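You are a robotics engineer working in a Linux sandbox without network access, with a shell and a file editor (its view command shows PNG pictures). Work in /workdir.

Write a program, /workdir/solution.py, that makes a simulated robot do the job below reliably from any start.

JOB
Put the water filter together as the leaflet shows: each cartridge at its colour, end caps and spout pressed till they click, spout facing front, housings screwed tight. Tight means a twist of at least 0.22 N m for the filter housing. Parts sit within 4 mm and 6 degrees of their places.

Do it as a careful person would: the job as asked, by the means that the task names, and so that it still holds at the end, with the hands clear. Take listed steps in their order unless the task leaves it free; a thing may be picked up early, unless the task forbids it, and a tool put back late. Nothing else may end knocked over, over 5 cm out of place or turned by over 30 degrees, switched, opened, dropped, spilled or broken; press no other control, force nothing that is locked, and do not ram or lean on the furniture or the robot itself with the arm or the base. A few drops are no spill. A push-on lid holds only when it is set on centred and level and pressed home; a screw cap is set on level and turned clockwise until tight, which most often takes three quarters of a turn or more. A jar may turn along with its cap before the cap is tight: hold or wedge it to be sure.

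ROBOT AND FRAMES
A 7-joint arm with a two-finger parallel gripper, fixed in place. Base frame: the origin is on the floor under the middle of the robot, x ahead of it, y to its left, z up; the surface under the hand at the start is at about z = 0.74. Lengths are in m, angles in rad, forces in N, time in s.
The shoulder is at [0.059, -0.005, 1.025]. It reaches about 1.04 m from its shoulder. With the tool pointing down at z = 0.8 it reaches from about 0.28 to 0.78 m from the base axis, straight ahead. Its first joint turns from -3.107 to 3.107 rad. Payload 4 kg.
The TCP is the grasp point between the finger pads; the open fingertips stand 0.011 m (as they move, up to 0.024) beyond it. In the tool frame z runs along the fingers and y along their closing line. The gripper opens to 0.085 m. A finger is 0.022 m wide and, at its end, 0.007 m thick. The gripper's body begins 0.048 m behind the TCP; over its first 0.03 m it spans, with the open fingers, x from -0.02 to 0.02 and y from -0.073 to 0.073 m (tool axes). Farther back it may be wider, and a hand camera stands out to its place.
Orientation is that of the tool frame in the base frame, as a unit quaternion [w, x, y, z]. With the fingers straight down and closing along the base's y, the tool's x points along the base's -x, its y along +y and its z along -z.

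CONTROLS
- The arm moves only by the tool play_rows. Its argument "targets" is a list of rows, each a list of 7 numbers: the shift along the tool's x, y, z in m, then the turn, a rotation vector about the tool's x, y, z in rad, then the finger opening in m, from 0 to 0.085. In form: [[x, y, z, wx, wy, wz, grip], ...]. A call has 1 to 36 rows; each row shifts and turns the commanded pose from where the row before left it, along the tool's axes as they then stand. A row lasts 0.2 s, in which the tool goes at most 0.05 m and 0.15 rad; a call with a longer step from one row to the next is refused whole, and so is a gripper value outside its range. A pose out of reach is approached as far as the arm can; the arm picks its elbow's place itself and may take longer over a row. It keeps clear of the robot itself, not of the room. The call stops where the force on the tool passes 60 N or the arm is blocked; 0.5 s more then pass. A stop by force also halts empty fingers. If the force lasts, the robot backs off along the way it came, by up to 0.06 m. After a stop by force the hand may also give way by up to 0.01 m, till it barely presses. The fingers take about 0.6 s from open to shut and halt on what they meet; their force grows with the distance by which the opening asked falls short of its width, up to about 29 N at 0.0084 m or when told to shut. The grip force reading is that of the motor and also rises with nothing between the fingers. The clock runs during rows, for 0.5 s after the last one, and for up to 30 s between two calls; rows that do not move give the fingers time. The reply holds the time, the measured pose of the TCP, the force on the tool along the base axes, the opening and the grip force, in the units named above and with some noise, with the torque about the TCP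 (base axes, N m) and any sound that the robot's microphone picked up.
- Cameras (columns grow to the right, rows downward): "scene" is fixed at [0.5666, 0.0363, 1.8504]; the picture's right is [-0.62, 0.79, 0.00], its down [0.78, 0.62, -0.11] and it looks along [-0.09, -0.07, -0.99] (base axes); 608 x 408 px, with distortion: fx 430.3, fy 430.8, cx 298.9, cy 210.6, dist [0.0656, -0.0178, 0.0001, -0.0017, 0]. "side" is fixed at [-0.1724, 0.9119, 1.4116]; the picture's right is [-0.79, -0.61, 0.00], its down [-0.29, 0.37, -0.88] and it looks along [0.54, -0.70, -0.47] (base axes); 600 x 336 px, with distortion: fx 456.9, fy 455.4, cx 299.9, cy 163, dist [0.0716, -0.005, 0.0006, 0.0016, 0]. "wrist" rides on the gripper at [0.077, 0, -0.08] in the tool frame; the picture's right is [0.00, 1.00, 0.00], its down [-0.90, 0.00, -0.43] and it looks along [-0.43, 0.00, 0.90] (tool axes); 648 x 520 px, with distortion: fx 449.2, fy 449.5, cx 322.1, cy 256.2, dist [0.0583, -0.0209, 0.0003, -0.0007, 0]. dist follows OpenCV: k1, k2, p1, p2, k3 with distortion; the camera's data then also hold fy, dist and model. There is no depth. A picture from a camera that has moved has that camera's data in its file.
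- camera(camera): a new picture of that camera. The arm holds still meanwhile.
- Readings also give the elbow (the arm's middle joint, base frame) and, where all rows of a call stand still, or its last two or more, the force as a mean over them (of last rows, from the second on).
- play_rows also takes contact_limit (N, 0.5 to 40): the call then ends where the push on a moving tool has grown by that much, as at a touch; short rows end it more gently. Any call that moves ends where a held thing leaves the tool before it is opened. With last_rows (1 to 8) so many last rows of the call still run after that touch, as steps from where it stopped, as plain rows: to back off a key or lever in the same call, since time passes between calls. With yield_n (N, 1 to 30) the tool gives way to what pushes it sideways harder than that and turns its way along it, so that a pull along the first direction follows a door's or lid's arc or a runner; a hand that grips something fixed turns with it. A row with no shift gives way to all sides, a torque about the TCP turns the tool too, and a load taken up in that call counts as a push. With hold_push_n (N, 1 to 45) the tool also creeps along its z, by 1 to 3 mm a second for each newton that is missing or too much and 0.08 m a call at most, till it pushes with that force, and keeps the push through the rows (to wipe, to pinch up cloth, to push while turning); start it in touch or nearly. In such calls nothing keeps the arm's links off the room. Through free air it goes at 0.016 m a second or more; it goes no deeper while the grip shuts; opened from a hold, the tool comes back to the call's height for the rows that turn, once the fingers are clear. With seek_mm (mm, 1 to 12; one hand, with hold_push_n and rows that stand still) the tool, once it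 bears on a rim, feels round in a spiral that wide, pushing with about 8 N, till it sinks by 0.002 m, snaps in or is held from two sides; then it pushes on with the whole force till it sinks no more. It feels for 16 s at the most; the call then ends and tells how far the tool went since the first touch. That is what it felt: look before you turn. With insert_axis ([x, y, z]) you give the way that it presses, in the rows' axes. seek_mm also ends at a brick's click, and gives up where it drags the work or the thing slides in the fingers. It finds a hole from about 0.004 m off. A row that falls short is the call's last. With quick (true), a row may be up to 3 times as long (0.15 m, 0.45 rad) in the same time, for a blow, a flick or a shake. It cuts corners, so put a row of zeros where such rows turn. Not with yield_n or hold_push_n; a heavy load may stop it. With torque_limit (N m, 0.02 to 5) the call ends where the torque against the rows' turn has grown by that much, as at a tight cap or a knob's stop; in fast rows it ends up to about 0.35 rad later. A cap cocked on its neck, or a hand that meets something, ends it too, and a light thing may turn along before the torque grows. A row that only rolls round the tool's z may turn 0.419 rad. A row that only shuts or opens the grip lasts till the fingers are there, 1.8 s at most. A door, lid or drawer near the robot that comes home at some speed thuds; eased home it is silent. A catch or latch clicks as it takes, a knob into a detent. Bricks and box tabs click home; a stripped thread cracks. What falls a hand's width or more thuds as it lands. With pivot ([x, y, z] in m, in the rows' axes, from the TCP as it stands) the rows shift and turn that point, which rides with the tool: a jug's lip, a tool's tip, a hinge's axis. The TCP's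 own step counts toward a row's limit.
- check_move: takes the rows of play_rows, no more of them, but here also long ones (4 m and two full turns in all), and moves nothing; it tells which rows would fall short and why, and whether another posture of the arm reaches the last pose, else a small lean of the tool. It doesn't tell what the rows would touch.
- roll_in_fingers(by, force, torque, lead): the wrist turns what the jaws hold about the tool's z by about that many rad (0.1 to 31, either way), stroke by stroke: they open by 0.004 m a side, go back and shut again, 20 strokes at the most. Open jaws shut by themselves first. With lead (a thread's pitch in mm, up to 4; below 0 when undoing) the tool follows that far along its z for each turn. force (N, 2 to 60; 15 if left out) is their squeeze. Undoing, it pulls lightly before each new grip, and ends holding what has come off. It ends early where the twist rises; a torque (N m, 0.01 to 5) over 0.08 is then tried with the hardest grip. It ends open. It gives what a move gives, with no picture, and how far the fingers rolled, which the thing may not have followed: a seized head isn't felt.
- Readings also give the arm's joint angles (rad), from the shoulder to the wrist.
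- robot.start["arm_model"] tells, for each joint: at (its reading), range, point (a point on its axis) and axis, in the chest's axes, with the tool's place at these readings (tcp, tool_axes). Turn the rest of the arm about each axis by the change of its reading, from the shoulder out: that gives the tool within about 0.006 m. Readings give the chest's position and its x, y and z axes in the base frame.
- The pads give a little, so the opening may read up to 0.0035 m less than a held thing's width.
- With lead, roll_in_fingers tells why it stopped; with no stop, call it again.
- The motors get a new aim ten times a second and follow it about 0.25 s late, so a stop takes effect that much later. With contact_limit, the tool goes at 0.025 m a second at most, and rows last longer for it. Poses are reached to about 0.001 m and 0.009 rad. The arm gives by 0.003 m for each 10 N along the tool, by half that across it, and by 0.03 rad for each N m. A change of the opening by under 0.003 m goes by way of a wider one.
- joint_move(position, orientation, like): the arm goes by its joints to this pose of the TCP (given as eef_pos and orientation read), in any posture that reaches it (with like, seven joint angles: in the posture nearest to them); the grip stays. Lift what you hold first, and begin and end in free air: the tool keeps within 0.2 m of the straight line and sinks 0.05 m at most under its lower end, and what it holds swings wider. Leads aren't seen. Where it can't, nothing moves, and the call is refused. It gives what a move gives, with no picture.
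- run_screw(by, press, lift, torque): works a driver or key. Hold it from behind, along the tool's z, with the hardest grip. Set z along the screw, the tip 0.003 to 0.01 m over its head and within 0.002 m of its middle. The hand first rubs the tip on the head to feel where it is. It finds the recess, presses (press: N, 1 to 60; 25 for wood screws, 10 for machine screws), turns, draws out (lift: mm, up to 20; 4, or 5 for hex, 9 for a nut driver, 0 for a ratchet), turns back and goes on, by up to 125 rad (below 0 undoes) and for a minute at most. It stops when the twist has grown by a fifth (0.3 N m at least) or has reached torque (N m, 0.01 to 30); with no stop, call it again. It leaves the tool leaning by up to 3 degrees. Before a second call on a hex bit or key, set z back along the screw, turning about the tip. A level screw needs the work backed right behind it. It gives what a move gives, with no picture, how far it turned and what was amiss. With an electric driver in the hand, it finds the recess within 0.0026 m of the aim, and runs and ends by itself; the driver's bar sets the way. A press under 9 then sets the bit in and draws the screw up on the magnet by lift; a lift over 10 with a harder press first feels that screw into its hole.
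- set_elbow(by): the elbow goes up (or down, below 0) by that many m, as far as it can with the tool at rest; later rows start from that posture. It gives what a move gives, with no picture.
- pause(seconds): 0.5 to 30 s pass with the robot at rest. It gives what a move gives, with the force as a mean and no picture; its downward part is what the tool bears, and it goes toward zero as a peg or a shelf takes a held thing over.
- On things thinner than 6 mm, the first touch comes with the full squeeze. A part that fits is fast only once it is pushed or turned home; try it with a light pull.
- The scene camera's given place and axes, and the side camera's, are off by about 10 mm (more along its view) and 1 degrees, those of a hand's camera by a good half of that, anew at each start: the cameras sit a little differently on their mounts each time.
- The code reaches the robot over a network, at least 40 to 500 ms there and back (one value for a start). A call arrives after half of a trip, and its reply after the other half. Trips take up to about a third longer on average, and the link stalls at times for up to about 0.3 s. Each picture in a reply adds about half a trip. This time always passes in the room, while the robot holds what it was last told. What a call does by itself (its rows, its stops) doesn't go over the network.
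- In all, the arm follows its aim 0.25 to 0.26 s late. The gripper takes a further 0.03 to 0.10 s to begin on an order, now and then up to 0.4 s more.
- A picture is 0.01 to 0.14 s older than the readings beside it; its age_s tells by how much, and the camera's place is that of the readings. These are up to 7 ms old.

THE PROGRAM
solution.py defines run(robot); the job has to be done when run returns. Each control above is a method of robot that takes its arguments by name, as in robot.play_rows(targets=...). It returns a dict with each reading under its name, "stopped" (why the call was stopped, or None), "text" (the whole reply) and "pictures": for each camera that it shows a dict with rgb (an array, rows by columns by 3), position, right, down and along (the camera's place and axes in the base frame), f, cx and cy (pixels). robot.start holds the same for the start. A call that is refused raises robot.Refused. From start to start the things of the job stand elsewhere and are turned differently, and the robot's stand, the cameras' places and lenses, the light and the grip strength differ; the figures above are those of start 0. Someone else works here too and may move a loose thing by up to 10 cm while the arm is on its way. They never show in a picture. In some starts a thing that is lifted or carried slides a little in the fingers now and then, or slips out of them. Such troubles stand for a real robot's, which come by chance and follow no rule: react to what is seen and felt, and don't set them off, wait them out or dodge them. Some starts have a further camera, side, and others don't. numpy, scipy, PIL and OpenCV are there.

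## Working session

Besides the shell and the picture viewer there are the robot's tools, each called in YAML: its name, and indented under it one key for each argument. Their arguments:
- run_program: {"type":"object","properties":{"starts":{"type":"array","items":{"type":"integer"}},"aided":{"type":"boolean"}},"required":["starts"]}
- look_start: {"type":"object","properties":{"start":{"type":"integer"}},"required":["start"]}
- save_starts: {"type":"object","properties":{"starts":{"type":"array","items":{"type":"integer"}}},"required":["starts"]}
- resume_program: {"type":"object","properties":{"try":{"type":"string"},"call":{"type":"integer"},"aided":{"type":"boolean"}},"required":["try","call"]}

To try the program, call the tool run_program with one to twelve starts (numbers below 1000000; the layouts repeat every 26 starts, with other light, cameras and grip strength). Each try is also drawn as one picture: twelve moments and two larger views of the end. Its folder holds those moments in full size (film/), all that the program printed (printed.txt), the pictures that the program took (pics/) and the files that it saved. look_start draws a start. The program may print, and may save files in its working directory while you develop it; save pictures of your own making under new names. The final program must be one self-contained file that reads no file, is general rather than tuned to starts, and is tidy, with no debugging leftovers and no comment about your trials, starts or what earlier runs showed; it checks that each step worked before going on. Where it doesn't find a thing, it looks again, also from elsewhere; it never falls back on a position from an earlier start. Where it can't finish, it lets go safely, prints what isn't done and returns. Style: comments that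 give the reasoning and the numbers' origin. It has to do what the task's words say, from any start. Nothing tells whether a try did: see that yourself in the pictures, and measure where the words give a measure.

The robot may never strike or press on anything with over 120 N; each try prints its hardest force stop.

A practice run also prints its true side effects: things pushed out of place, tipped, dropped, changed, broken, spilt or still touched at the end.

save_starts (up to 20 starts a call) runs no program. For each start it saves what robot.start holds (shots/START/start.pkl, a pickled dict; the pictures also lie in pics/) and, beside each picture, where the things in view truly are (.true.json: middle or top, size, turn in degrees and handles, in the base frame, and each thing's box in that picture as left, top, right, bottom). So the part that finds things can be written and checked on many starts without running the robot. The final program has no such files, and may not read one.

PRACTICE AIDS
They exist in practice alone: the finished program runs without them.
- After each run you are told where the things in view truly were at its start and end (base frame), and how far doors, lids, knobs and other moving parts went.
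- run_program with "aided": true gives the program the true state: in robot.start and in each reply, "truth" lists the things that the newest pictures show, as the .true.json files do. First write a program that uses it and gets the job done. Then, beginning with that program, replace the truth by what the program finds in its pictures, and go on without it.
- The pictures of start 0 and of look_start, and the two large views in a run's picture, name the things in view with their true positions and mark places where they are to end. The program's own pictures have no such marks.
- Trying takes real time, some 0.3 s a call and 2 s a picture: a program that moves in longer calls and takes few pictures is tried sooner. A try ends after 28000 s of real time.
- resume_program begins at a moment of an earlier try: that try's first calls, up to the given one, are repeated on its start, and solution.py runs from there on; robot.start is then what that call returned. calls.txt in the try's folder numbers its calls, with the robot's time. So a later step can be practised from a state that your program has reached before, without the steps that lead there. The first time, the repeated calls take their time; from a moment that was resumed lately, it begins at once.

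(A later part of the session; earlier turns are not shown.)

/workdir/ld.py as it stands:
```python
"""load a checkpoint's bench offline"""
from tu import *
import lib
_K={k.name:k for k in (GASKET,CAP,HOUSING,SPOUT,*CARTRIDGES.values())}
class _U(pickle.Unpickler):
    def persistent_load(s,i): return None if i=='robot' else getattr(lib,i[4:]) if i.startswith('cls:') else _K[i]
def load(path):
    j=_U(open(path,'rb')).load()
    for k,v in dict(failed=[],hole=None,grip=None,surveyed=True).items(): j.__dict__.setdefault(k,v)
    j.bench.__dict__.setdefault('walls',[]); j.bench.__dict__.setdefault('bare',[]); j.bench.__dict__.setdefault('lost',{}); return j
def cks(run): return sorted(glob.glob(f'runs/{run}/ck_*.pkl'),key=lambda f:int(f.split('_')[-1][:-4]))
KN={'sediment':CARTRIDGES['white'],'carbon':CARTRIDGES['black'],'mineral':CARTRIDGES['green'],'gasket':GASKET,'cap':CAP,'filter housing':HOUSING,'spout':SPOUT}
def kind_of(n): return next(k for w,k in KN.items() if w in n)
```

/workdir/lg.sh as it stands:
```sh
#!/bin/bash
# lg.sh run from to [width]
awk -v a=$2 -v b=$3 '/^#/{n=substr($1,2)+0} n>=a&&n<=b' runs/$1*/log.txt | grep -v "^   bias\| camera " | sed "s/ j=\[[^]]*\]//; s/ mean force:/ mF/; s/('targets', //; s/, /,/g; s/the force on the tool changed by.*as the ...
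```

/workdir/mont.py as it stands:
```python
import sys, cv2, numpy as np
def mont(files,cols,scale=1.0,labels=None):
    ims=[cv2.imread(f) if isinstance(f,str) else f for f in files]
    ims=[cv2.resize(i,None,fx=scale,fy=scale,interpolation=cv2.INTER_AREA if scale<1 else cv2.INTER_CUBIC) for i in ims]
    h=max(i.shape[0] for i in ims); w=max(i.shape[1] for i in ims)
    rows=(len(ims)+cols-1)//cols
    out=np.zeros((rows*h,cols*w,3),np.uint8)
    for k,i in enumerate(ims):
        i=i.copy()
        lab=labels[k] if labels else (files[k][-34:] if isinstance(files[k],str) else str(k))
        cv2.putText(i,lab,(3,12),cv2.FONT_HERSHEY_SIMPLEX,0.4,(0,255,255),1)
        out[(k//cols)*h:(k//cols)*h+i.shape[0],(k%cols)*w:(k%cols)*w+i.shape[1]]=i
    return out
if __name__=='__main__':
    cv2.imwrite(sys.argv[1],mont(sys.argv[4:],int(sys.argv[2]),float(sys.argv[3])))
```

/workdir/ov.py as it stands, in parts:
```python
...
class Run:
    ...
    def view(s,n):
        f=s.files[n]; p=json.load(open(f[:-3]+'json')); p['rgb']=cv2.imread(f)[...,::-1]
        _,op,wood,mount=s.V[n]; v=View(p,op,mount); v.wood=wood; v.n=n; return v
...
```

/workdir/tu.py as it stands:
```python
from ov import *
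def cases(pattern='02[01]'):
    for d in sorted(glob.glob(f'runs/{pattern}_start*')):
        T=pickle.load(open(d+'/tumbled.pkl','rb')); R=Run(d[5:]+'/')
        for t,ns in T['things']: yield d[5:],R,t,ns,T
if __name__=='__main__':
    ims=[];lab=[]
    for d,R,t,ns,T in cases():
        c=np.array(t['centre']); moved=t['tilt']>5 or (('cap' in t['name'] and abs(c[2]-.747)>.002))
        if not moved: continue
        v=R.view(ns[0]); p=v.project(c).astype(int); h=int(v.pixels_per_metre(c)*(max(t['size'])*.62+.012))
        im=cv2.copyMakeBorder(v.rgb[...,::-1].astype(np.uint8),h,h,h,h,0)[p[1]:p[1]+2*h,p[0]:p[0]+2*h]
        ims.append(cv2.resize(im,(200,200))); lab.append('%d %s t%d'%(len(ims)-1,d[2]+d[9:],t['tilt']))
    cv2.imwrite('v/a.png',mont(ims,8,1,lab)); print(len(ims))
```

```bash
cd /workdir; ./lg.sh 026_start20 515 540 210 | grep -v TRUTH; ./lg.sh 026_start10 614 655 200 | grep -v TRUTH
```

```text
   identify spout near [458.3,-334.2,749.6]: spout loose [463.8,-319.5,748.1] L92 (11.2s)
   choose_grip spout loose [463.8,-319.5,748.1] L92 grip=[0.0,-18.1,26.2] tilt=55 w=20 (0.0s)
#516 1121.6  move<travel<take 25 p=[436.4,-321.4,901.7] F=[0.1,-1.2,-0.8] M=[0.02,0.0,-0.03] w=33.7/0  OFF [0.5,-1.0,0.6]
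#517 1122.4  hold_still<look<look 1 p=[436.4,-321.4,901.8] F=[0.2,0.3,0.2] M=[-0.03,-0.01,0.03] w=33.7/0 mF [0.38,0.04,0.01] OFF [0.4,-0.8,0.6]
   fit 135 fit_in_place<refit chrome q=0.27 seen=0.54 at=[399.6,-353.3,750.5] d=[0.3,-1.7,0.0] r=[0.0,0.0,0.0] 
#519 1124.4  move<travel<take 6 p=[436.7,-319.6,796.6] F=[-0.6,-0.2,-0.4] M=[-0.05,0.02,0.03] w=33.7/0  OFF [0.6,0.4,0.5]
#520 1125.2  hold_still<look<look 1 p=[436.9,-319.6,796.6] F=[-0.5,0.0,0.6] M=[0.03,0.0,-0.02] w=33.7/0 mF [0.15,-0.15,-0.34] OFF [0.7,0.3,0.4]
   fit 136 fit_in_place<refit chrome q=0.29 seen=0.72 at=[393.2,-358.3,750.5] d=[-6.2,-6.7,0.0] r=[0.0,0.0,0.0] 
#522 1126.3  move<travel<take 2 p=[430.4,-326.8,796.7] F=[0.3,-1.4,-0.4] M=[0.01,0.0,-0.01] w=33.7/0  OFF [0.5,0.0,0.7]
#523 1127.1  hold_still<look<look 1 p=[430.5,-326.5,796.7] F=[-0.9,-0.5,0.6] M=[-0.01,0.03,-0.02] w=33.7/0 mF [0.46,0.23,-0.16] OFF [0.5,0.3,0.6]
   fit 137 fit_in_place<refit chrome q=0.27 seen=0.70 at=[392.8,-358.5,750.5] d=[-0.3,-0.2,0.0] r=[0.0,0.0,0.0] 
#525 1130.3  feel<take<pick [12),('contact_limit',4)] p=[412.5,-341.3,766.9] F=[0.7,0.5,0.8] M=[-0.03,0.01,0.01] w=33.7/0  OFF [-0.8,-0.7,-0.9]
#526 1131.3  hold_still<set_fingers<grasp 1 p=[413.2,-341.1,767.4] F=[-0.2,-0.7,-0.4] M=[-0.01,0.03,0.0] w=25.1/0 mF [-0.03,0.08,-0.03] OFF [-0.1,-0.5,-0.4]
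#527 1132.2  hold_still<set_fingers<grasp 1 p=[413.3,-341.1,767.5] F=[0.4,0.3,-0.4] M=[-0.02,0.03,0.01] w=19.9/42 mF [0.28,-0.13,-0.12] OFF [0.0,-0.5,-0.3]
#528 1133.0  hold_still<look<look 1 p=[413.3,-341.1,767.5] F=[-0.9,-0.5,0.4] M=[-0.01,0.04,-0.03] w=19.9/43 mF [0.08,0.34,0.46] OFF [0.0,-0.5,-0.3]
#530 1134.7  move<pick<_pk 5 p=[413.0,-341.1,787.2] F=[0.5,-0.2,-0.6] M=[0.0,0.0,-0.02] w=19.9/42  OFF [-0.3,-0.5,-0.6]
#531 1136.7  move<travel<sound_spout 6 p=[413.7,-340.7,893.0] F=[-0.5,0.0,-1.5] M=[-0.05,0.05,0.01] w=19.9/42  OFF [0.5,0.0,0.3]
#532 1142.9  move<travel<sound_spout 28 p=[712.6,11.9,891.6] F=[0.3,0.6,-0.3] M=[0.0,-0.01,-0.01] w=19.9/43  OFF [0.2,-0.2,-1.6]
#533 1144.9 set_elbow raise_elbow<travel<sound_spout [('by',0.2)] p=[712.3,12.0,891.9] F=[-0.4,-0.2,-0.7] M=[0.0,-0.01,-0.04] w=19.9/43 out of reach,approached as far as the arm can: row 1
#534 1146.5  move<travel<sound_spout 5 p=[712.7,12.5,808.2] F=[-0.6,0.6,-0.7] M=[0.01,0.01,0.05] w=19.9/42  OFF [0.3,0.4,-0.2]
#535 1153.2  feel<sound_spout<line_up [34),('contact_limit',2.5)] p=[712.3,12.3,775.0] F=[-0.2,0.3,0.3] M=[0.02,0.01,0.01] w=19.9/43 stopped in row 30: TOUCH OFF [-0.1,0.2,-0.0]
#536 1154.5  move<sound_spout<line_up 3 p=[712.2,11.9,786.0] F=[0.7,0.4,0.3] M=[-0.05,0.03,-0.03] w=19.9/43  OFF [-0.2,-0.2,1.0]
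#537 1155.3  hold_still<look<look 1 p=[712.1,11.9,785.8] F=[0.2,-0.1,-1.3] M=[-0.01,0.03,0.02] w=19.9/43 mF [-0.15,-0.06,-0.75] OFF [-0.3,-0.2,0.6]
   swung_spout [-0. -0. -0.] (0.6s)
>>> spout: the hand can't set the spout down as it holds it
#539 1158.0  feel<stand_clear<recover [7),('contact_limit',5)] p=[712.7,12.7,805.0] F=[0.5,0.7,-0.4] M=[-0.02,0.01,0.0] w=19.9/42  OFF [0.6,0.8,-0.8]
#540 1160.8  move<stand_clear<recover 11 p=[711.8,11.4,935.6] F=[-0.1,0.5,-0.7] M=[0.01,0.02,-0.02] w=19.9/43  OFF [-0.3,-0.5,-0.3]

   identify spout near [491.1,-270.9,763.5]: spout loose [484.0,-267.4,748.0] L92 (13.0s)
STOCK ['end cap loose [582.8,429.3,746.5] L0','end cap loose [655.5,459.2,746.5] L0','end cap loose [617.1,374.3,746.5] L0','housing loose [666.4,-46.4,794.5] L0','housing fitted [528.6,216.8,827.5] L
=== checkpoint looked round call 614
   choose_grip spout loose [484.0,-267.4,748.0] L92 grip=[-0.0,18.8,75.9] tilt=55 w=9 (0.0s)
#615 1093.8  move<travel<take 36 p=[461.1,-255.9,906.7] F=[0.0,0.7,-0.4] M=[-0.01,-0.05,-0.01] w=23.7/0 hardest press of base,trunk or arm so far: 66 N | stops so far: 7,the hardest at 70 N
#616 1096.0  move<travel<take 8 p=[459.0,-244.8,901.1] F=[-0.8,-0.9,-0.6] M=[0.0,0.0,-0.01] w=23.7/0 hardest press of base,trunk or arm so far: 66 N | stops so far: 7,the hardest at 70 N OFF [-0.4,0.0,-0.2]
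#617 1097.7 set_elbow raise_elbow<travel<take [('by',0.2)] p=[459.2,-244.5,901.1] F=[-0.6,0.6,-0.3] M=[0.01,0.01,0.01] w=23.7/0 out of reach,approached as far as the arm can: row 1 | hardest press of 
#618 1100.4  move<untwist<travel 11 p=[459.2,-246.3,1120.4] F=[0.0,0.3,-0.7] M=[-0.02,0.02,0.0] w=23.7/0 hardest press of base,trunk or arm so far: 66 N | stops so far: 7,the hardest at 70 N OFF [-0.0,-1.8,0.2]
#619 1108.2 joint_move take_posture<untwist<travel [] p=[545.1,-298.4,1225.0] F=[-0.7,0.5,-0.7] M=[0.0,0.0,0.02] w=23.7/0 hardest press of base,trunk or arm so far: 66 N | stops so far: 7,the hardest 
#620 1116.0  move<travel<take 36 p=[467.5,-250.0,929.5] F=[-0.6,0.3,0.4] M=[0.0,-0.01,-0.02] w=23.7/0 hardest press of base,trunk or arm so far: 66 N | stops so far: 7,the hardest at 70 N
#621 1118.2  move<travel<take 8 p=[460.0,-245.8,901.8] F=[-0.6,-0.5,0.0] M=[-0.01,-0.05,0.0] w=23.7/0 hardest press of base,trunk or arm so far: 66 N | stops so far: 7,the hardest at 70 N OFF [0.6,-1.0,0.5]
#622 1119.0  hold_still<look<look 1 p=[460.1,-245.9,902.0] F=[0.3,1.0,-0.2] M=[0.03,-0.02,0.02] w=23.7/0 mF [0.04,0.17,-0.18] | hardest press of base,trunk or arm so far: 66 N | stops so far: 7,the ha OFF [0.6,-0.9,0.6]
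   fit 197 fit_in_place<refit chrome q=0.17 seen=0.61 at=[556.8,-268.2,750.5] d=[0.8,-3.0,0.0] r=[0.0,0.0,0.0] 
#624 1121.0  move<travel<take 6 p=[459.6,-248.4,797.7] F=[0.9,0.3,-0.4] M=[-0.02,0.02,0.0] w=23.7/0 hardest press of base,trunk or arm so far: 66 N | stops so far: 7,the hardest at 70 N OFF [-0.3,-0.9,1.4]
#625 1121.8  hold_still<look<look 1 p=[459.6,-248.5,797.6] F=[0.2,0.5,0.0] M=[-0.06,0.01,0.01] w=23.7/0 mF [-0.02,0.07,0.37] | hardest press of base,trunk or arm so far: 66 N | stops so far: 7,the har OFF [-0.2,-0.8,1.0]
   fit 198 fit_in_place<refit chrome q=0.16 seen=1.00 at=[557.8,-267.7,750.5] d=[1.0,0.5,0.0] r=[0.0,0.0,0.0] 
#627 1125.1  feel<take<pick [13),('contact_limit',4)] p=[481.9,-252.0,766.9] F=[0.0,0.6,0.3] M=[0.02,0.0,0.0] w=23.7/0 hardest press of base,trunk or arm so far: 66 N | stops so far: 7,the hardest at  OFF [0.6,0.2,-0.0]
#628 1126.1  hold_still<set_fingers<grasp 1 p=[481.9,-252.1,766.9] F=[0.7,-0.8,0.1] M=[0.01,0.0,0.02] w=14.1/0 mF [-0.09,-0.04,-0.42] | hardest press of base,trunk or arm so far: 66 N | stops so far:  OFF [0.6,0.1,-0.0]
#629 1127.0  hold_still<set_fingers<grasp 1 p=[481.9,-252.1,766.9] F=[0.2,0.2,0.0] M=[0.02,0.0,-0.02] w=8.8/22 mF [0.21,-0.11,0.06] | hardest press of base,trunk or arm so far: 66 N | stops so far: 7, OFF [0.6,0.1,-0.0]
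#630 1127.8  hold_still<look<look 1 p=[481.9,-252.1,766.9] F=[0.5,1.0,1.1] M=[0.03,-0.04,-0.03] w=8.8/23 mF [0.08,0.08,-0.1] | hardest press of base,trunk or arm so far: 66 N | stops so far: 7,the har OFF [0.6,0.1,-0.0]
#632 1129.5  move<pick<_pk 5 p=[481.7,-251.7,787.4] F=[0.1,-0.5,0.2] M=[0.02,-0.02,-0.02] w=8.8/23 hardest press of base,trunk or arm so far: 66 N | stops so far: 7,the hardest at 70 N OFF [0.4,0.5,0.5]
#633 1131.6  move<travel<sound_spout 7 p=[480.9,-252.4,907.2] F=[0.0,-0.6,-1.0] M=[0.02,0.0,-0.06] w=8.8/23 hardest press of base,trunk or arm so far: 66 N | stops so far: 7,the hardest at 70 N OFF [-0.5,-0.3,0.2]
#634 1138.0  move<travel<sound_spout 29 p=[572.5,-372.0,908.1] F=[-0.4,-0.5,-1.1] M=[0.02,-0.03,-0.04] w=8.8/23 hardest press of base,trunk or arm so far: 66 N | stops so far: 7,the hardest at 70 N OFF [-0.5,0.2,0.6]
#635 1139.7 set_elbow raise_elbow<travel<sound_spout [('by',0.2)] p=[572.4,-371.9,908.5] F=[-0.2,0.5,0.1] M=[-0.01,0.01,0.03] w=8.8/23 out of reach,approached as far as the arm can: row 1 | hardest pr
#636 1141.0  move<travel<sound_spout 4 p=[572.5,-372.1,857.4] F=[0.1,0.6,-1.2] M=[0.02,-0.05,0.0] w=8.8/23 hardest press of base,trunk or arm so far: 66 N | stops so far: 7,the hardest at 70 N OFF [-0.5,0.1,-1.1]
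#637 1146.5  feel<sound_spout<line_up [34),('contact_limit',2.5)] p=[573.3,-372.4,832.3] F=[0.5,-1.0,-0.1] M=[0.01,0.03,0.01] w=8.8/22 hardest press of base,trunk or arm so far: 66 N | stops so far: 7 OFF [0.3,-0.2,-0.0]
#638 1147.7  move<sound_spout<line_up 3 p=[573.7,-371.6,842.1] F=[-0.3,-0.1,-0.6] M=[0.02,0.0,-0.02] w=8.8/22 hardest press of base,trunk or arm so far: 66 N | stops so far: 7,the hardest at 70 N OFF [0.7,0.6,-0.2]
#639 1148.5  hold_still<look<look 1 p=[573.7,-371.5,842.4] F=[-0.7,0.3,-1.2] M=[0.02,0.01,0.02] w=8.8/22 mF [-0.1,0.04,-0.58] | hardest press of base,trunk or arm so far: 66 N | stops so far: 7,the ha OFF [0.6,0.6,0.1]
   swung_spout [ 0. -0. -0.] (0.3s)
#641 1150.3  move<travel<line_up 4 p=[573.5,-373.0,904.0] F=[0.1,0.5,-0.1] M=[0.0,-0.01,-0.02] w=8.8/23 hardest press of base,trunk or arm so far: 66 N | stops so far: 7,the hardest at 70 N OFF [0.4,-0.9,1.7]
#642 1151.8  move<travel<line_up 4 p=[573.5,-302.6,901.8] F=[0.4,0.2,-1.4] M=[0.03,0.04,0.04] w=8.8/24 hardest press of base,trunk or arm so far: 66 N | stops so far: 7,the hardest at 70 N OFF [0.4,-0.3,-0.5]
#643 1152.8  move<travel<line_up 2 p=[572.8,-301.9,890.2] F=[0.1,-0.1,-0.7] M=[-0.01,-0.02,0.01] w=8.8/23 hardest press of base,trunk or arm so far: 66 N | stops so far: 7,the hardest at 70 N OFF [-0.3,0.4,0.1]
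#644 1153.5  hold_still<look<look 1 p=[572.8,-302.0,890.3] F=[-0.6,0.2,-0.8] M=[0.03,0.04,0.02] w=8.8/23 mF [0.19,0.03,-0.27] | hardest press of base,trunk or arm so far: 66 N | stops so far: 7,the ha OFF [-0.3,0.3,0.2]
   check_hold spout False held=[-49.8,-0.0,58.1] L0.5 (0.0s)
   fit 199 fit_base<check_base grey q=0.00 seen=0.00 at=[457.4,165.0,767.5] d=[0.0,0.0,0.0] r=[0.0,0.0,0.0] 
#646 1159.4  feel<lower<rest_spout [26),('contact_limit',2.5)] p=[572.9,-303.0,858.1] F=[0.0,0.1,-0.1] M=[0.02,0.02,-0.01] w=8.8/23 hardest press of base,trunk or arm so far: 66 N | stops so far: 7,th OFF [-0.0,-1.0,-1.3]
#647 1161.3  feel<lower<rest_spout [14),('contact_limit',2.5)] p=[573.5,-303.0,854.0] F=[0.0,-0.1,-0.6] M=[0.03,0.0,-0.01] w=8.8/23 hardest press of base,trunk or arm so far: 66 N | stops so far: 7,th OFF [0.6,-1.0,-0.0]
#648 1162.5  move<lower<rest_spout 3 p=[573.3,-303.8,864.5] F=[0.5,-0.4,-0.2] M=[0.05,0.03,0.03] w=8.8/22 hardest press of base,trunk or arm so far: 66 N | stops so far: 7,the hardest at 70 N OFF [0.4,-1.8,1.1]
#649 1163.9  feel<lower<rest_spout [4),('contact_limit',2.5)] p=[573.0,-301.0,859.8] F=[-0.7,0.0,-0.8] M=[0.01,-0.03,-0.01] w=8.8/23 hardest press of base,trunk or arm so far: 66 N | stops so far: 7,t OFF [0.8,0.1,0.4]
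#650 1167.3  feel<lower<rest_spout [14),('contact_limit',2.5)] p=[572.0,-302.6,843.7] F=[-0.1,-0.8,-1.2] M=[0.03,-0.03,-0.03] w=8.8/23 hardest press of base,trunk or arm so far: 66 N | stops so far: 7 OFF [-0.2,-1.5,0.3]
#651 1168.3  peg_is_in<<lambda><lower 2 p=[570.5,-301.5,843.7] F=[0.0,-1.0,0.7] M=[-0.02,0.02,-0.01] w=8.8/23 hardest press of base,trunk or arm so far: 66 N | stops so far: 7,the hardest at 70 N OFF [0.6,-2.3,0.3]
#652 1169.2  peg_is_in<<lambda><lower 2 p=[574.2,-304.5,844.4] F=[-0.3,0.1,-0.6] M=[0.05,0.02,-0.01] w=8.8/23 hardest press of base,trunk or arm so far: 66 N | stops so far: 7,the hardest at 70 N OFF [-0.3,-1.5,1.0]
#653 1170.2  peg_is_in<<lambda><lower 2 p=[572.2,-302.1,844.2] F=[-0.6,-0.2,-1.0] M=[-0.01,0.0,-0.01] w=8.8/23 hardest press of base,trunk or arm so far: 66 N | stops so far: 7,the hardest at 70 N OFF [-0.0,-1.0,0.8]
>>> spout: the spout did not go in
#654 1172.2  feel<stand_clear<recover [7),('contact_limit',5)] p=[572.4,-302.6,863.3] F=[-0.7,0.4,-1.2] M=[-0.02,0.01,0.01] w=8.8/22 hardest press of base,trunk or arm so far: 66 N | stops so far: 7,t OFF [0.2,-0.5,-0.9]
#655 1175.0  move<stand_clear<recover 11 p=[572.0,-303.0,992.0] F=[0.3,-0.3,0.0] M=[0.05,0.0,-0.01] w=8.8/23 hardest press of base,trunk or arm so far: 66 N | stops so far: 7,the hardest at 70 N OFF [-0.2,-0.9,-0.8]
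```

```bash
cd /workdir; cat ov.py | head -60; grep -n "camera" runs/026_start15/log.txt | awk -F'#' '{split($2,a," "); if (a[1]>1025 && a[1]<1140) print $2}'; grep "camera" runs/026_start9/log.txt | awk -F'#' '{split($2,a," "); if (a[1]>647) print $2}';  grep "camera" runs/026_start5/log.txt | awk -F'#' '{split($2,a," "); if (a[1]>828 && a[1]<900) print $2}'
```

```text
"""ov.py run fit... : overlay fits"""
from lib import *
import pickle,json,glob,sys
from mont import mont
class Run:
    def __init__(s,run):
        s.d=glob.glob(f'runs/{run}'+('' if run[-1]=='/' else '*'))[0]; V,s.fits=pickle.load(open(s.d+'/fits.pkl','rb')); s.V={v[0]:v for v in V}
        s.files=sorted(glob.glob(s.d+'/pics/*_wrist.png'),key=lambda f:int(f.split('/')[-1].split('_')[0]))
        s.files=dict(zip([v[0] for v in V][::-1],s.files[::-1]))
    def view(s,n):
        f=s.files[n]; p=json.load(open(f[:-3]+'json')); p['rgb']=cv2.imread(f)[...,::-1]
        _,op,wood,mount=s.V[n]; v=View(p,op,mount); v.wood=wood; v.n=n; return v
def draw(v,pieces,frame,col=(0,255,0),im=None,k=2):
    if im is None: im=cv2.resize(v.rgb[...,::-1].astype(np.uint8),None,fx=k,fy=k,interpolation=cv2.INTER_CUBIC)
    for pc in pieces:
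        p,_=silhouette(v,frame,Piece(*pc))
        for x in (v.project(carry(frame,p))+.5)*k-.5: cv2.circle(im,(int(round(x[0])),int(round(x[1]))),1,col,-1)
    return im
if __name__=='__main__':
    R=Run(sys.argv[1]); ims=[]
    for a in sys.argv[2:]:
        if a[0]=='p': ims.append(cv2.resize(R.view(int(a[1:])).rgb[...,::-1].astype(np.uint8),None,fx=2,fy=2)); continue
        f=R.fits[int(a)]; v=R.view(f['views'][0]); ims.append(draw(v,f['pieces'],f['fit']))
    n=len(ims); c=1 if n==1 else 2 if n<=4 else 3 if n<=9 else 4
    cv2.imwrite('v/a.png',mont(ims,c,{1:1,2:.6,3:.4,4:.3}[c],sys.argv[2:]))
1029 camera look<look<look_before_reaching
1032 camera look<look<look_before_reaching
1037 camera look<look<grasp
1046 camera look<look<sound_spout
1051 camera look<look<line_up
1134 camera look<look<sound_spout
1139 camera look<look<line_up
650 camera look<look<look_before_reaching
653 camera look<look<look_before_reaching
658 camera look<look<grasp
665 camera look<look<line_up
680 camera look<look<look_before_reaching
684 camera look<look<look_before_reaching
689 camera look<look<grasp
831 camera look<look<look_before_reaching
834 camera look<look<look_before_reaching
837 camera look<look<look_before_reaching
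842 camera look<look<grasp
852 camera look<look<sound_spout
857 camera look<look<line_up
```

```bash
cd /workdir; ./lg.sh 026_start15 1036 1075 150 | grep -v TRUTH; ./lg.sh 026_start9 656 676 170 | grep -v TRUTH
```

```text
#1036 1688.4  hold_still<look<look 1 p=[542.7,-322.6,770.4] F=[-0.5,0.1,0.7] M=[0.01,0.0,0.0] w=8.8/29 mF [0.17,0.04,-0.53] OFF [-0.9,-0.1,0.3]
#1038 1690.0  move<pick<_pk 5 p=[541.7,-323.1,790.3] F=[-0.9,-0.3,-1.0] M=[-0.05,0.04,0.02] w=8.8/29  OFF [-1.9,-0.6,0.2]
#1039 1693.2  move<travel<sound_spout 11 p=[541.5,-322.3,999.8] F=[0.2,-0.6,-0.6] M=[-0.02,0.0,-0.04] w=8.8/30  OFF [-1.7,0.3,-0.4]
#1040 1701.0  move<travel<sound_spout 36 p=[554.5,325.6,1001.4] F=[-0.5,0.1,-0.8] M=[0.01,0.02,-0.01] w=8.8/29 
#1041 1702.1  move<travel<sound_spout 3 p=[547.4,336.2,1001.5] F=[0.4,0.4,-1.3] M=[-0.02,0.03,-0.03] w=8.8/29  OFF [-1.3,-0.3,1.2]
#1042 1704.1  move<travel<sound_spout 7 p=[548.6,334.5,861.2] F=[-0.7,0.2,-0.5] M=[-0.02,0.01,0.01] w=8.8/29  OFF [-0.1,-2.0,0.3]
#1043 1709.4  feel<sound_spout<line_up [34),('contact_limit',2.5)] p=[548.8,335.2,835.5] F=[0.2,0.2,0.4] M=[0.02,0.02,-0.01] w=8.8/29 stopped in row 2 OFF [0.1,-1.1,0.0]
#1044 1710.6  move<sound_spout<line_up 3 p=[548.4,334.7,845.1] F=[-0.1,0.5,-0.7] M=[-0.01,0.0,-0.02] w=8.8/29  OFF [-0.3,-1.6,-0.4]
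#1045 1711.4  hold_still<look<look 1 p=[548.5,334.8,844.9] F=[-1.4,-0.5,-1.3] M=[0.05,0.01,-0.03] w=8.8/28 mF [-0.15,0.13,-0.74] OFF [-0.1,-1.2,-0.5]
   swung_spout [0. 0. 0.] (0.5s)
#1047 1714.2  move<travel<line_up 7 p=[549.6,333.6,980.1] F=[0.3,0.4,-0.4] M=[-0.02,0.02,0.01] w=8.8/29  OFF [1.0,-2.4,-0.3]
#1048 1715.6  move<travel<line_up 4 p=[548.5,265.5,980.2] F=[0.4,0.4,-1.7] M=[0.01,0.02,0.02] w=8.8/28  OFF [-0.0,-1.3,-0.2]
#1049 1717.0  move<travel<line_up 4 p=[547.8,266.0,914.0] F=[0.5,0.1,-1.1] M=[-0.03,-0.01,0.01] w=8.8/29  OFF [-0.7,-0.8,-0.3]
#1050 1717.7  hold_still<look<look 1 p=[547.9,266.1,913.8] F=[-0.4,0.6,-0.8] M=[-0.01,-0.01,0.0] w=8.8/29 mF [0.2,0.02,-0.15] OFF [-0.5,-0.5,-0.4]
   check_hold spout False held=[55.5,-0.0,55.4] L0.5 (0.0s)
#1052 1723.7  feel<lower<rest_spout [27),('contact_limit',2.5)] p=[549.3,267.4,883.9] F=[-0.4,0.0,-0.1] M=[-0.02,0.02,-0.01] w=8.8/29  OFF [0.9,0.4,1.1]
#1053 1725.3  feel<lower<rest_spout [14),('contact_limit',2.5)] p=[549.5,267.7,881.1] F=[0.7,-0.1,0.1] M=[0.03,0.04,-0.01] w=8.8/29 stopped in row 5:  OFF [1.1,0.7,0.0]
#1054 1726.5  move<lower<rest_spout 3 p=[549.0,267.4,889.3] F=[0.1,-0.5,-0.7] M=[-0.02,0.0,-0.04] w=8.8/29  OFF [0.6,0.4,0.2]
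#1055 1727.9  feel<lower<rest_spout [4),('contact_limit',2.5)] p=[547.8,266.9,885.2] F=[0.4,0.3,-0.5] M=[0.02,0.02,0.0] w=8.8/29  OFF [0.2,0.7,0.0]
#1056 1729.7  feel<lower<rest_spout [14),('contact_limit',2.5)] p=[548.2,267.2,881.1] F=[0.8,0.1,-0.4] M=[-0.02,0.0,-0.01] w=8.8/29 stopped in row 6:  OFF [0.6,1.0,-0.0]
#1057 1730.8  move<lower<rest_spout 3 p=[547.6,267.3,889.3] F=[-0.4,0.4,-1.3] M=[0.0,0.03,-0.07] w=8.8/29  OFF [-0.0,1.1,0.2]
#1058 1732.2  feel<lower<rest_spout [4),('contact_limit',2.5)] p=[547.6,265.9,884.9] F=[-0.4,0.3,-0.4] M=[-0.02,0.01,0.03] w=8.8/29  OFF [-0.0,0.8,-0.3]
#1059 1734.0  feel<lower<rest_spout [14),('contact_limit',2.5)] p=[548.0,265.6,881.1] F=[0.5,1.9,0.1] M=[0.0,0.02,0.01] w=8.8/29 stopped in row 6: TOU OFF [0.4,0.5,-0.0]
#1060 1735.2  move<lower<rest_spout 3 p=[547.9,265.1,889.4] F=[0.3,0.1,-0.4] M=[0.01,-0.02,-0.01] w=8.8/29  OFF [0.3,-0.0,0.3]
#1061 1736.6  feel<lower<rest_spout [4),('contact_limit',2.5)] p=[549.1,267.1,885.1] F=[1.6,0.0,-0.7] M=[0.03,0.02,0.04] w=8.8/29  OFF [0.3,1.6,-0.1]
#1062 1738.3  feel<lower<rest_spout [14),('contact_limit',2.5)] p=[549.3,266.8,882.5] F=[-0.6,-0.4,1.3] M=[-0.01,0.03,0.03] w=8.8/28 stopped in row 6: OFF [0.5,1.3,0.0]
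#1063 1739.5  move<lower<rest_spout 3 p=[548.8,266.7,891.1] F=[0.5,0.3,-1.1] M=[0.0,0.03,0.02] w=8.8/29  OFF [0.0,1.2,0.6]
#1064 1741.3  feel<lower<rest_spout [6),('contact_limit',2.5)] p=[546.9,266.3,885.0] F=[0.2,0.1,-0.4] M=[0.01,0.01,-0.01] w=8.8/28  OFF [0.7,0.5,-0.2]
#1065 1742.8  feel<lower<rest_spout [14),('contact_limit',2.5)] p=[546.7,265.8,882.6] F=[-0.3,-0.5,1.7] M=[-0.02,0.04,0.01] w=8.8/29 stopped in row 5: OFF [0.5,0.0,0.0]
#1066 1744.0  move<lower<rest_spout 3 p=[546.1,266.4,891.1] F=[-1.3,0.3,-0.4] M=[0.0,-0.01,-0.02] w=8.8/29  OFF [-0.1,0.6,0.5]
#1067 1745.6  feel<lower<rest_spout [5),('contact_limit',2.5)] p=[548.9,265.8,884.7] F=[0.3,0.5,-0.7] M=[0.0,0.03,0.02] w=8.8/29  OFF [0.7,0.7,-0.5]
#1068 1747.0  feel<lower<rest_spout [14),('contact_limit',2.5)] p=[548.3,266.4,882.6] F=[0.7,0.0,0.8] M=[-0.03,0.04,0.01] w=8.8/29 stopped in row 5: T OFF [0.1,1.3,0.0]
#1069 1748.3  move<lower<rest_spout 3 p=[548.2,265.9,891.5] F=[0.1,0.3,-0.2] M=[0.02,0.02,-0.02] w=8.8/29  OFF [0.0,0.8,0.9]
#1070 1750.1  feel<lower<rest_spout [6),('contact_limit',2.5)] p=[547.2,268.3,885.4] F=[0.2,0.0,-0.7] M=[0.0,0.01,0.0] w=8.8/29  OFF [0.9,1.6,0.2]
#1071 1751.8  feel<lower<rest_spout [14),('contact_limit',2.5)] p=[547.7,268.3,882.7] F=[0.4,0.2,0.0] M=[0.01,-0.03,0.03] w=8.8/29 stopped in row 6: T OFF [1.4,1.6,-0.0]
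#1072 1752.9  move<lower<rest_spout 3 p=[547.3,267.9,890.9] F=[-0.2,-0.2,-0.4] M=[0.0,0.0,0.03] w=8.8/29  OFF [1.0,1.2,0.2]
#1073 1754.7  feel<lower<rest_spout [6),('contact_limit',2.5)] p=[548.7,269.2,885.9] F=[0.4,0.2,0.1] M=[0.02,0.06,0.02] w=8.8/29  OFF [0.3,1.1,0.7]
#1074 1756.3  feel<lower<rest_spout [14),('contact_limit',2.5)] p=[549.1,269.0,882.9] F=[-0.5,0.0,0.1] M=[0.0,0.01,-0.03] w=8.8/29 stopped in row 5: T OFF [0.7,0.9,0.0]
#1075 1757.4  move<lower<rest_spout 3 p=[548.7,267.9,890.7] F=[-0.3,0.4,-0.9] M=[0.02,0.04,-0.02] w=8.8/29  OFF [0.3,-0.2,-0.2]

#656 1451.9  hold_still<set_fingers<grasp 1 p=[560.6,-284.5,767.9] F=[0.3,-0.5,-0.4] M=[-0.01,-0.02,-0.02] w=19.8/28 mF [0.13,-0.38,-0.14] OFF [-0.9,0.7,-0.0]
#657 1453.1  hold_still<look<look 1 p=[560.6,-284.4,767.9] F=[-0.4,0.8,-0.1] M=[-0.03,0.02,-0.05] w=19.8/28 mF [0.38,-0.2,0.15] OFF [-0.9,0.8,-0.0]
#659 1455.8  move<pick<_pk 5 p=[561.1,-283.6,788.7] F=[-0.5,0.6,-0.5] M=[0.0,0.04,0.02] w=19.8/28  OFF [-0.4,1.6,0.8]
#660 1458.7  move<travel<line_up 7 p=[561.0,-285.7,925.2] F=[-0.1,-0.7,-0.7] M=[-0.03,-0.01,0.01] w=19.8/28  OFF [-0.4,-0.8,2.1]
#661 1466.8  move<travel<line_up 36 p=[677.3,-132.9,923.4] F=[-0.1,-0.4,-0.8] M=[0.04,-0.05,-0.02] w=19.8/28 
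#662 1471.3  move<travel<line_up 18 p=[721.8,-45.9,923.7] F=[0.8,0.1,-0.3] M=[-0.02,-0.01,-0.02] w=19.8/28  OFF [-0.6,-0.2,1.1]
#663 1473.0  move<travel<line_up 4 p=[721.9,-45.0,862.0] F=[-1.2,-0.1,-1.3] M=[0.01,0.0,-0.01] w=19.8/28  OFF [-0.5,0.7,-0.1]
#664 1474.1  hold_still<look<look 1 p=[721.8,-45.1,861.9] F=[-0.6,-0.7,-0.7] M=[-0.01,0.01,0.0] w=19.8/28 mF [-0.09,0.36,-0.67] OFF [-0.5,0.5,-0.2]
   check_hold spout False held=[11.2,0.0,29.9] L2.1 (0.0s)
#666 1480.8  feel<lower<rest_spout [26),('contact_limit',2.5)] p=[724.2,-45.2,830.5] F=[0.1,-0.1,-1.1] M=[0.02,0.02,0.01] w=19.8/28  OFF [1.4,0.8,-0.9]
#667 1483.1  feel<lower<rest_spout [14),('contact_limit',2.5)] p=[723.1,-45.9,825.1] F=[-0.8,-1.1,0.5] M=[-0.05,0.02,0.0] w=19.8/27 stopped in row 7: TOUCH OFF [0.3,0.1,-0.0]
#668 1484.6  move<lower<rest_spout 3 p=[723.1,-44.3,836.6] F=[0.2,-0.1,-0.4] M=[0.0,0.01,0.01] w=19.8/28  OFF [0.3,1.7,1.2]
#669 1486.3  feel<lower<rest_spout [4),('contact_limit',2.5)] p=[722.8,-44.6,831.8] F=[0.4,0.5,0.1] M=[0.01,-0.02,0.0] w=19.8/28  OFF [1.1,0.8,0.4]
#670 1488.9  feel<lower<rest_spout [14),('contact_limit',2.5)] p=[722.6,-45.7,824.1] F=[0.0,-2.2,-1.5] M=[-0.07,0.02,-0.01] w=19.8/28 stopped in row 8: TOUCH OFF [0.9,-0.3,-0.0]
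#671 1491.3  feel<lower<rest_spout [8),('contact_limit',2.5)] p=[723.0,-45.4,820.2] F=[-1.2,-2.4,0.0] M=[-0.1,0.01,-0.05] w=19.8/28 stopped in row 7: TOUCH OFF [1.3,-0.0,-0.0]
#672 1492.6  peg_is_in<<lambda><lower 2 p=[723.0,-45.4,820.3] F=[-2.5,-4.3,-0.7] M=[-0.18,0.11,-0.1] w=19.8/28  OFF [-0.9,-2.0,0.0]
#673 1493.9  peg_is_in<<lambda><lower 2 p=[721.4,-45.2,820.4] F=[1.5,-1.0,-0.7] M=[-0.05,-0.08,0.03] w=19.8/28  OFF [1.9,2.2,0.3]
#674 1495.2  peg_is_in<<lambda><lower 2 p=[722.2,-44.8,820.5] F=[-1.2,-2.1,-0.3] M=[-0.1,0.05,-0.04] w=19.8/28  OFF [0.5,0.6,0.3]
#675 1496.5  hold_still<set_fingers<let_go 1 p=[722.7,-44.3,820.9] F=[-0.9,-0.1,0.4] M=[0.02,-0.02,0.0] w=29.6/0 mF [-0.2,-0.49,-0.05] OFF [1.0,1.1,0.7]
#676 1499.1  move<let_go<rest_spout 8 p=[683.7,-0.6,860.8] F=[0.6,0.4,1.0] M=[-0.01,0.01,-0.02] w=29.6/0  OFF [1.7,1.9,2.1]
   choose_grip spout loose [753.2,-43.9,853.3] L5 grip=[14.7,0.0,147.4] tilt=20 w=9 (1.3s)
```

```bash
cd /workdir; cat > t27.py <<'EOF'
from ld import *
import re
ims=[];lab=[]
for run,ns in (('026_start15',(1037,1046,1051)),('026_start10',(631,640,645)),('026_start5',(842,852,857)),('026_start9',(658,665)),('026_start20',(538,))):
    R=Run(run+'/')
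    for n in ns:
        ims.append(R.view(n).rgb[...,::-1].astype(np.uint8)); lab.append('%s %d'%(run,n))
cv2.imwrite('v/a.png',mont(ims,4,.65,lab))
EOF
python3 t27.py
```

```text
(no output)
```

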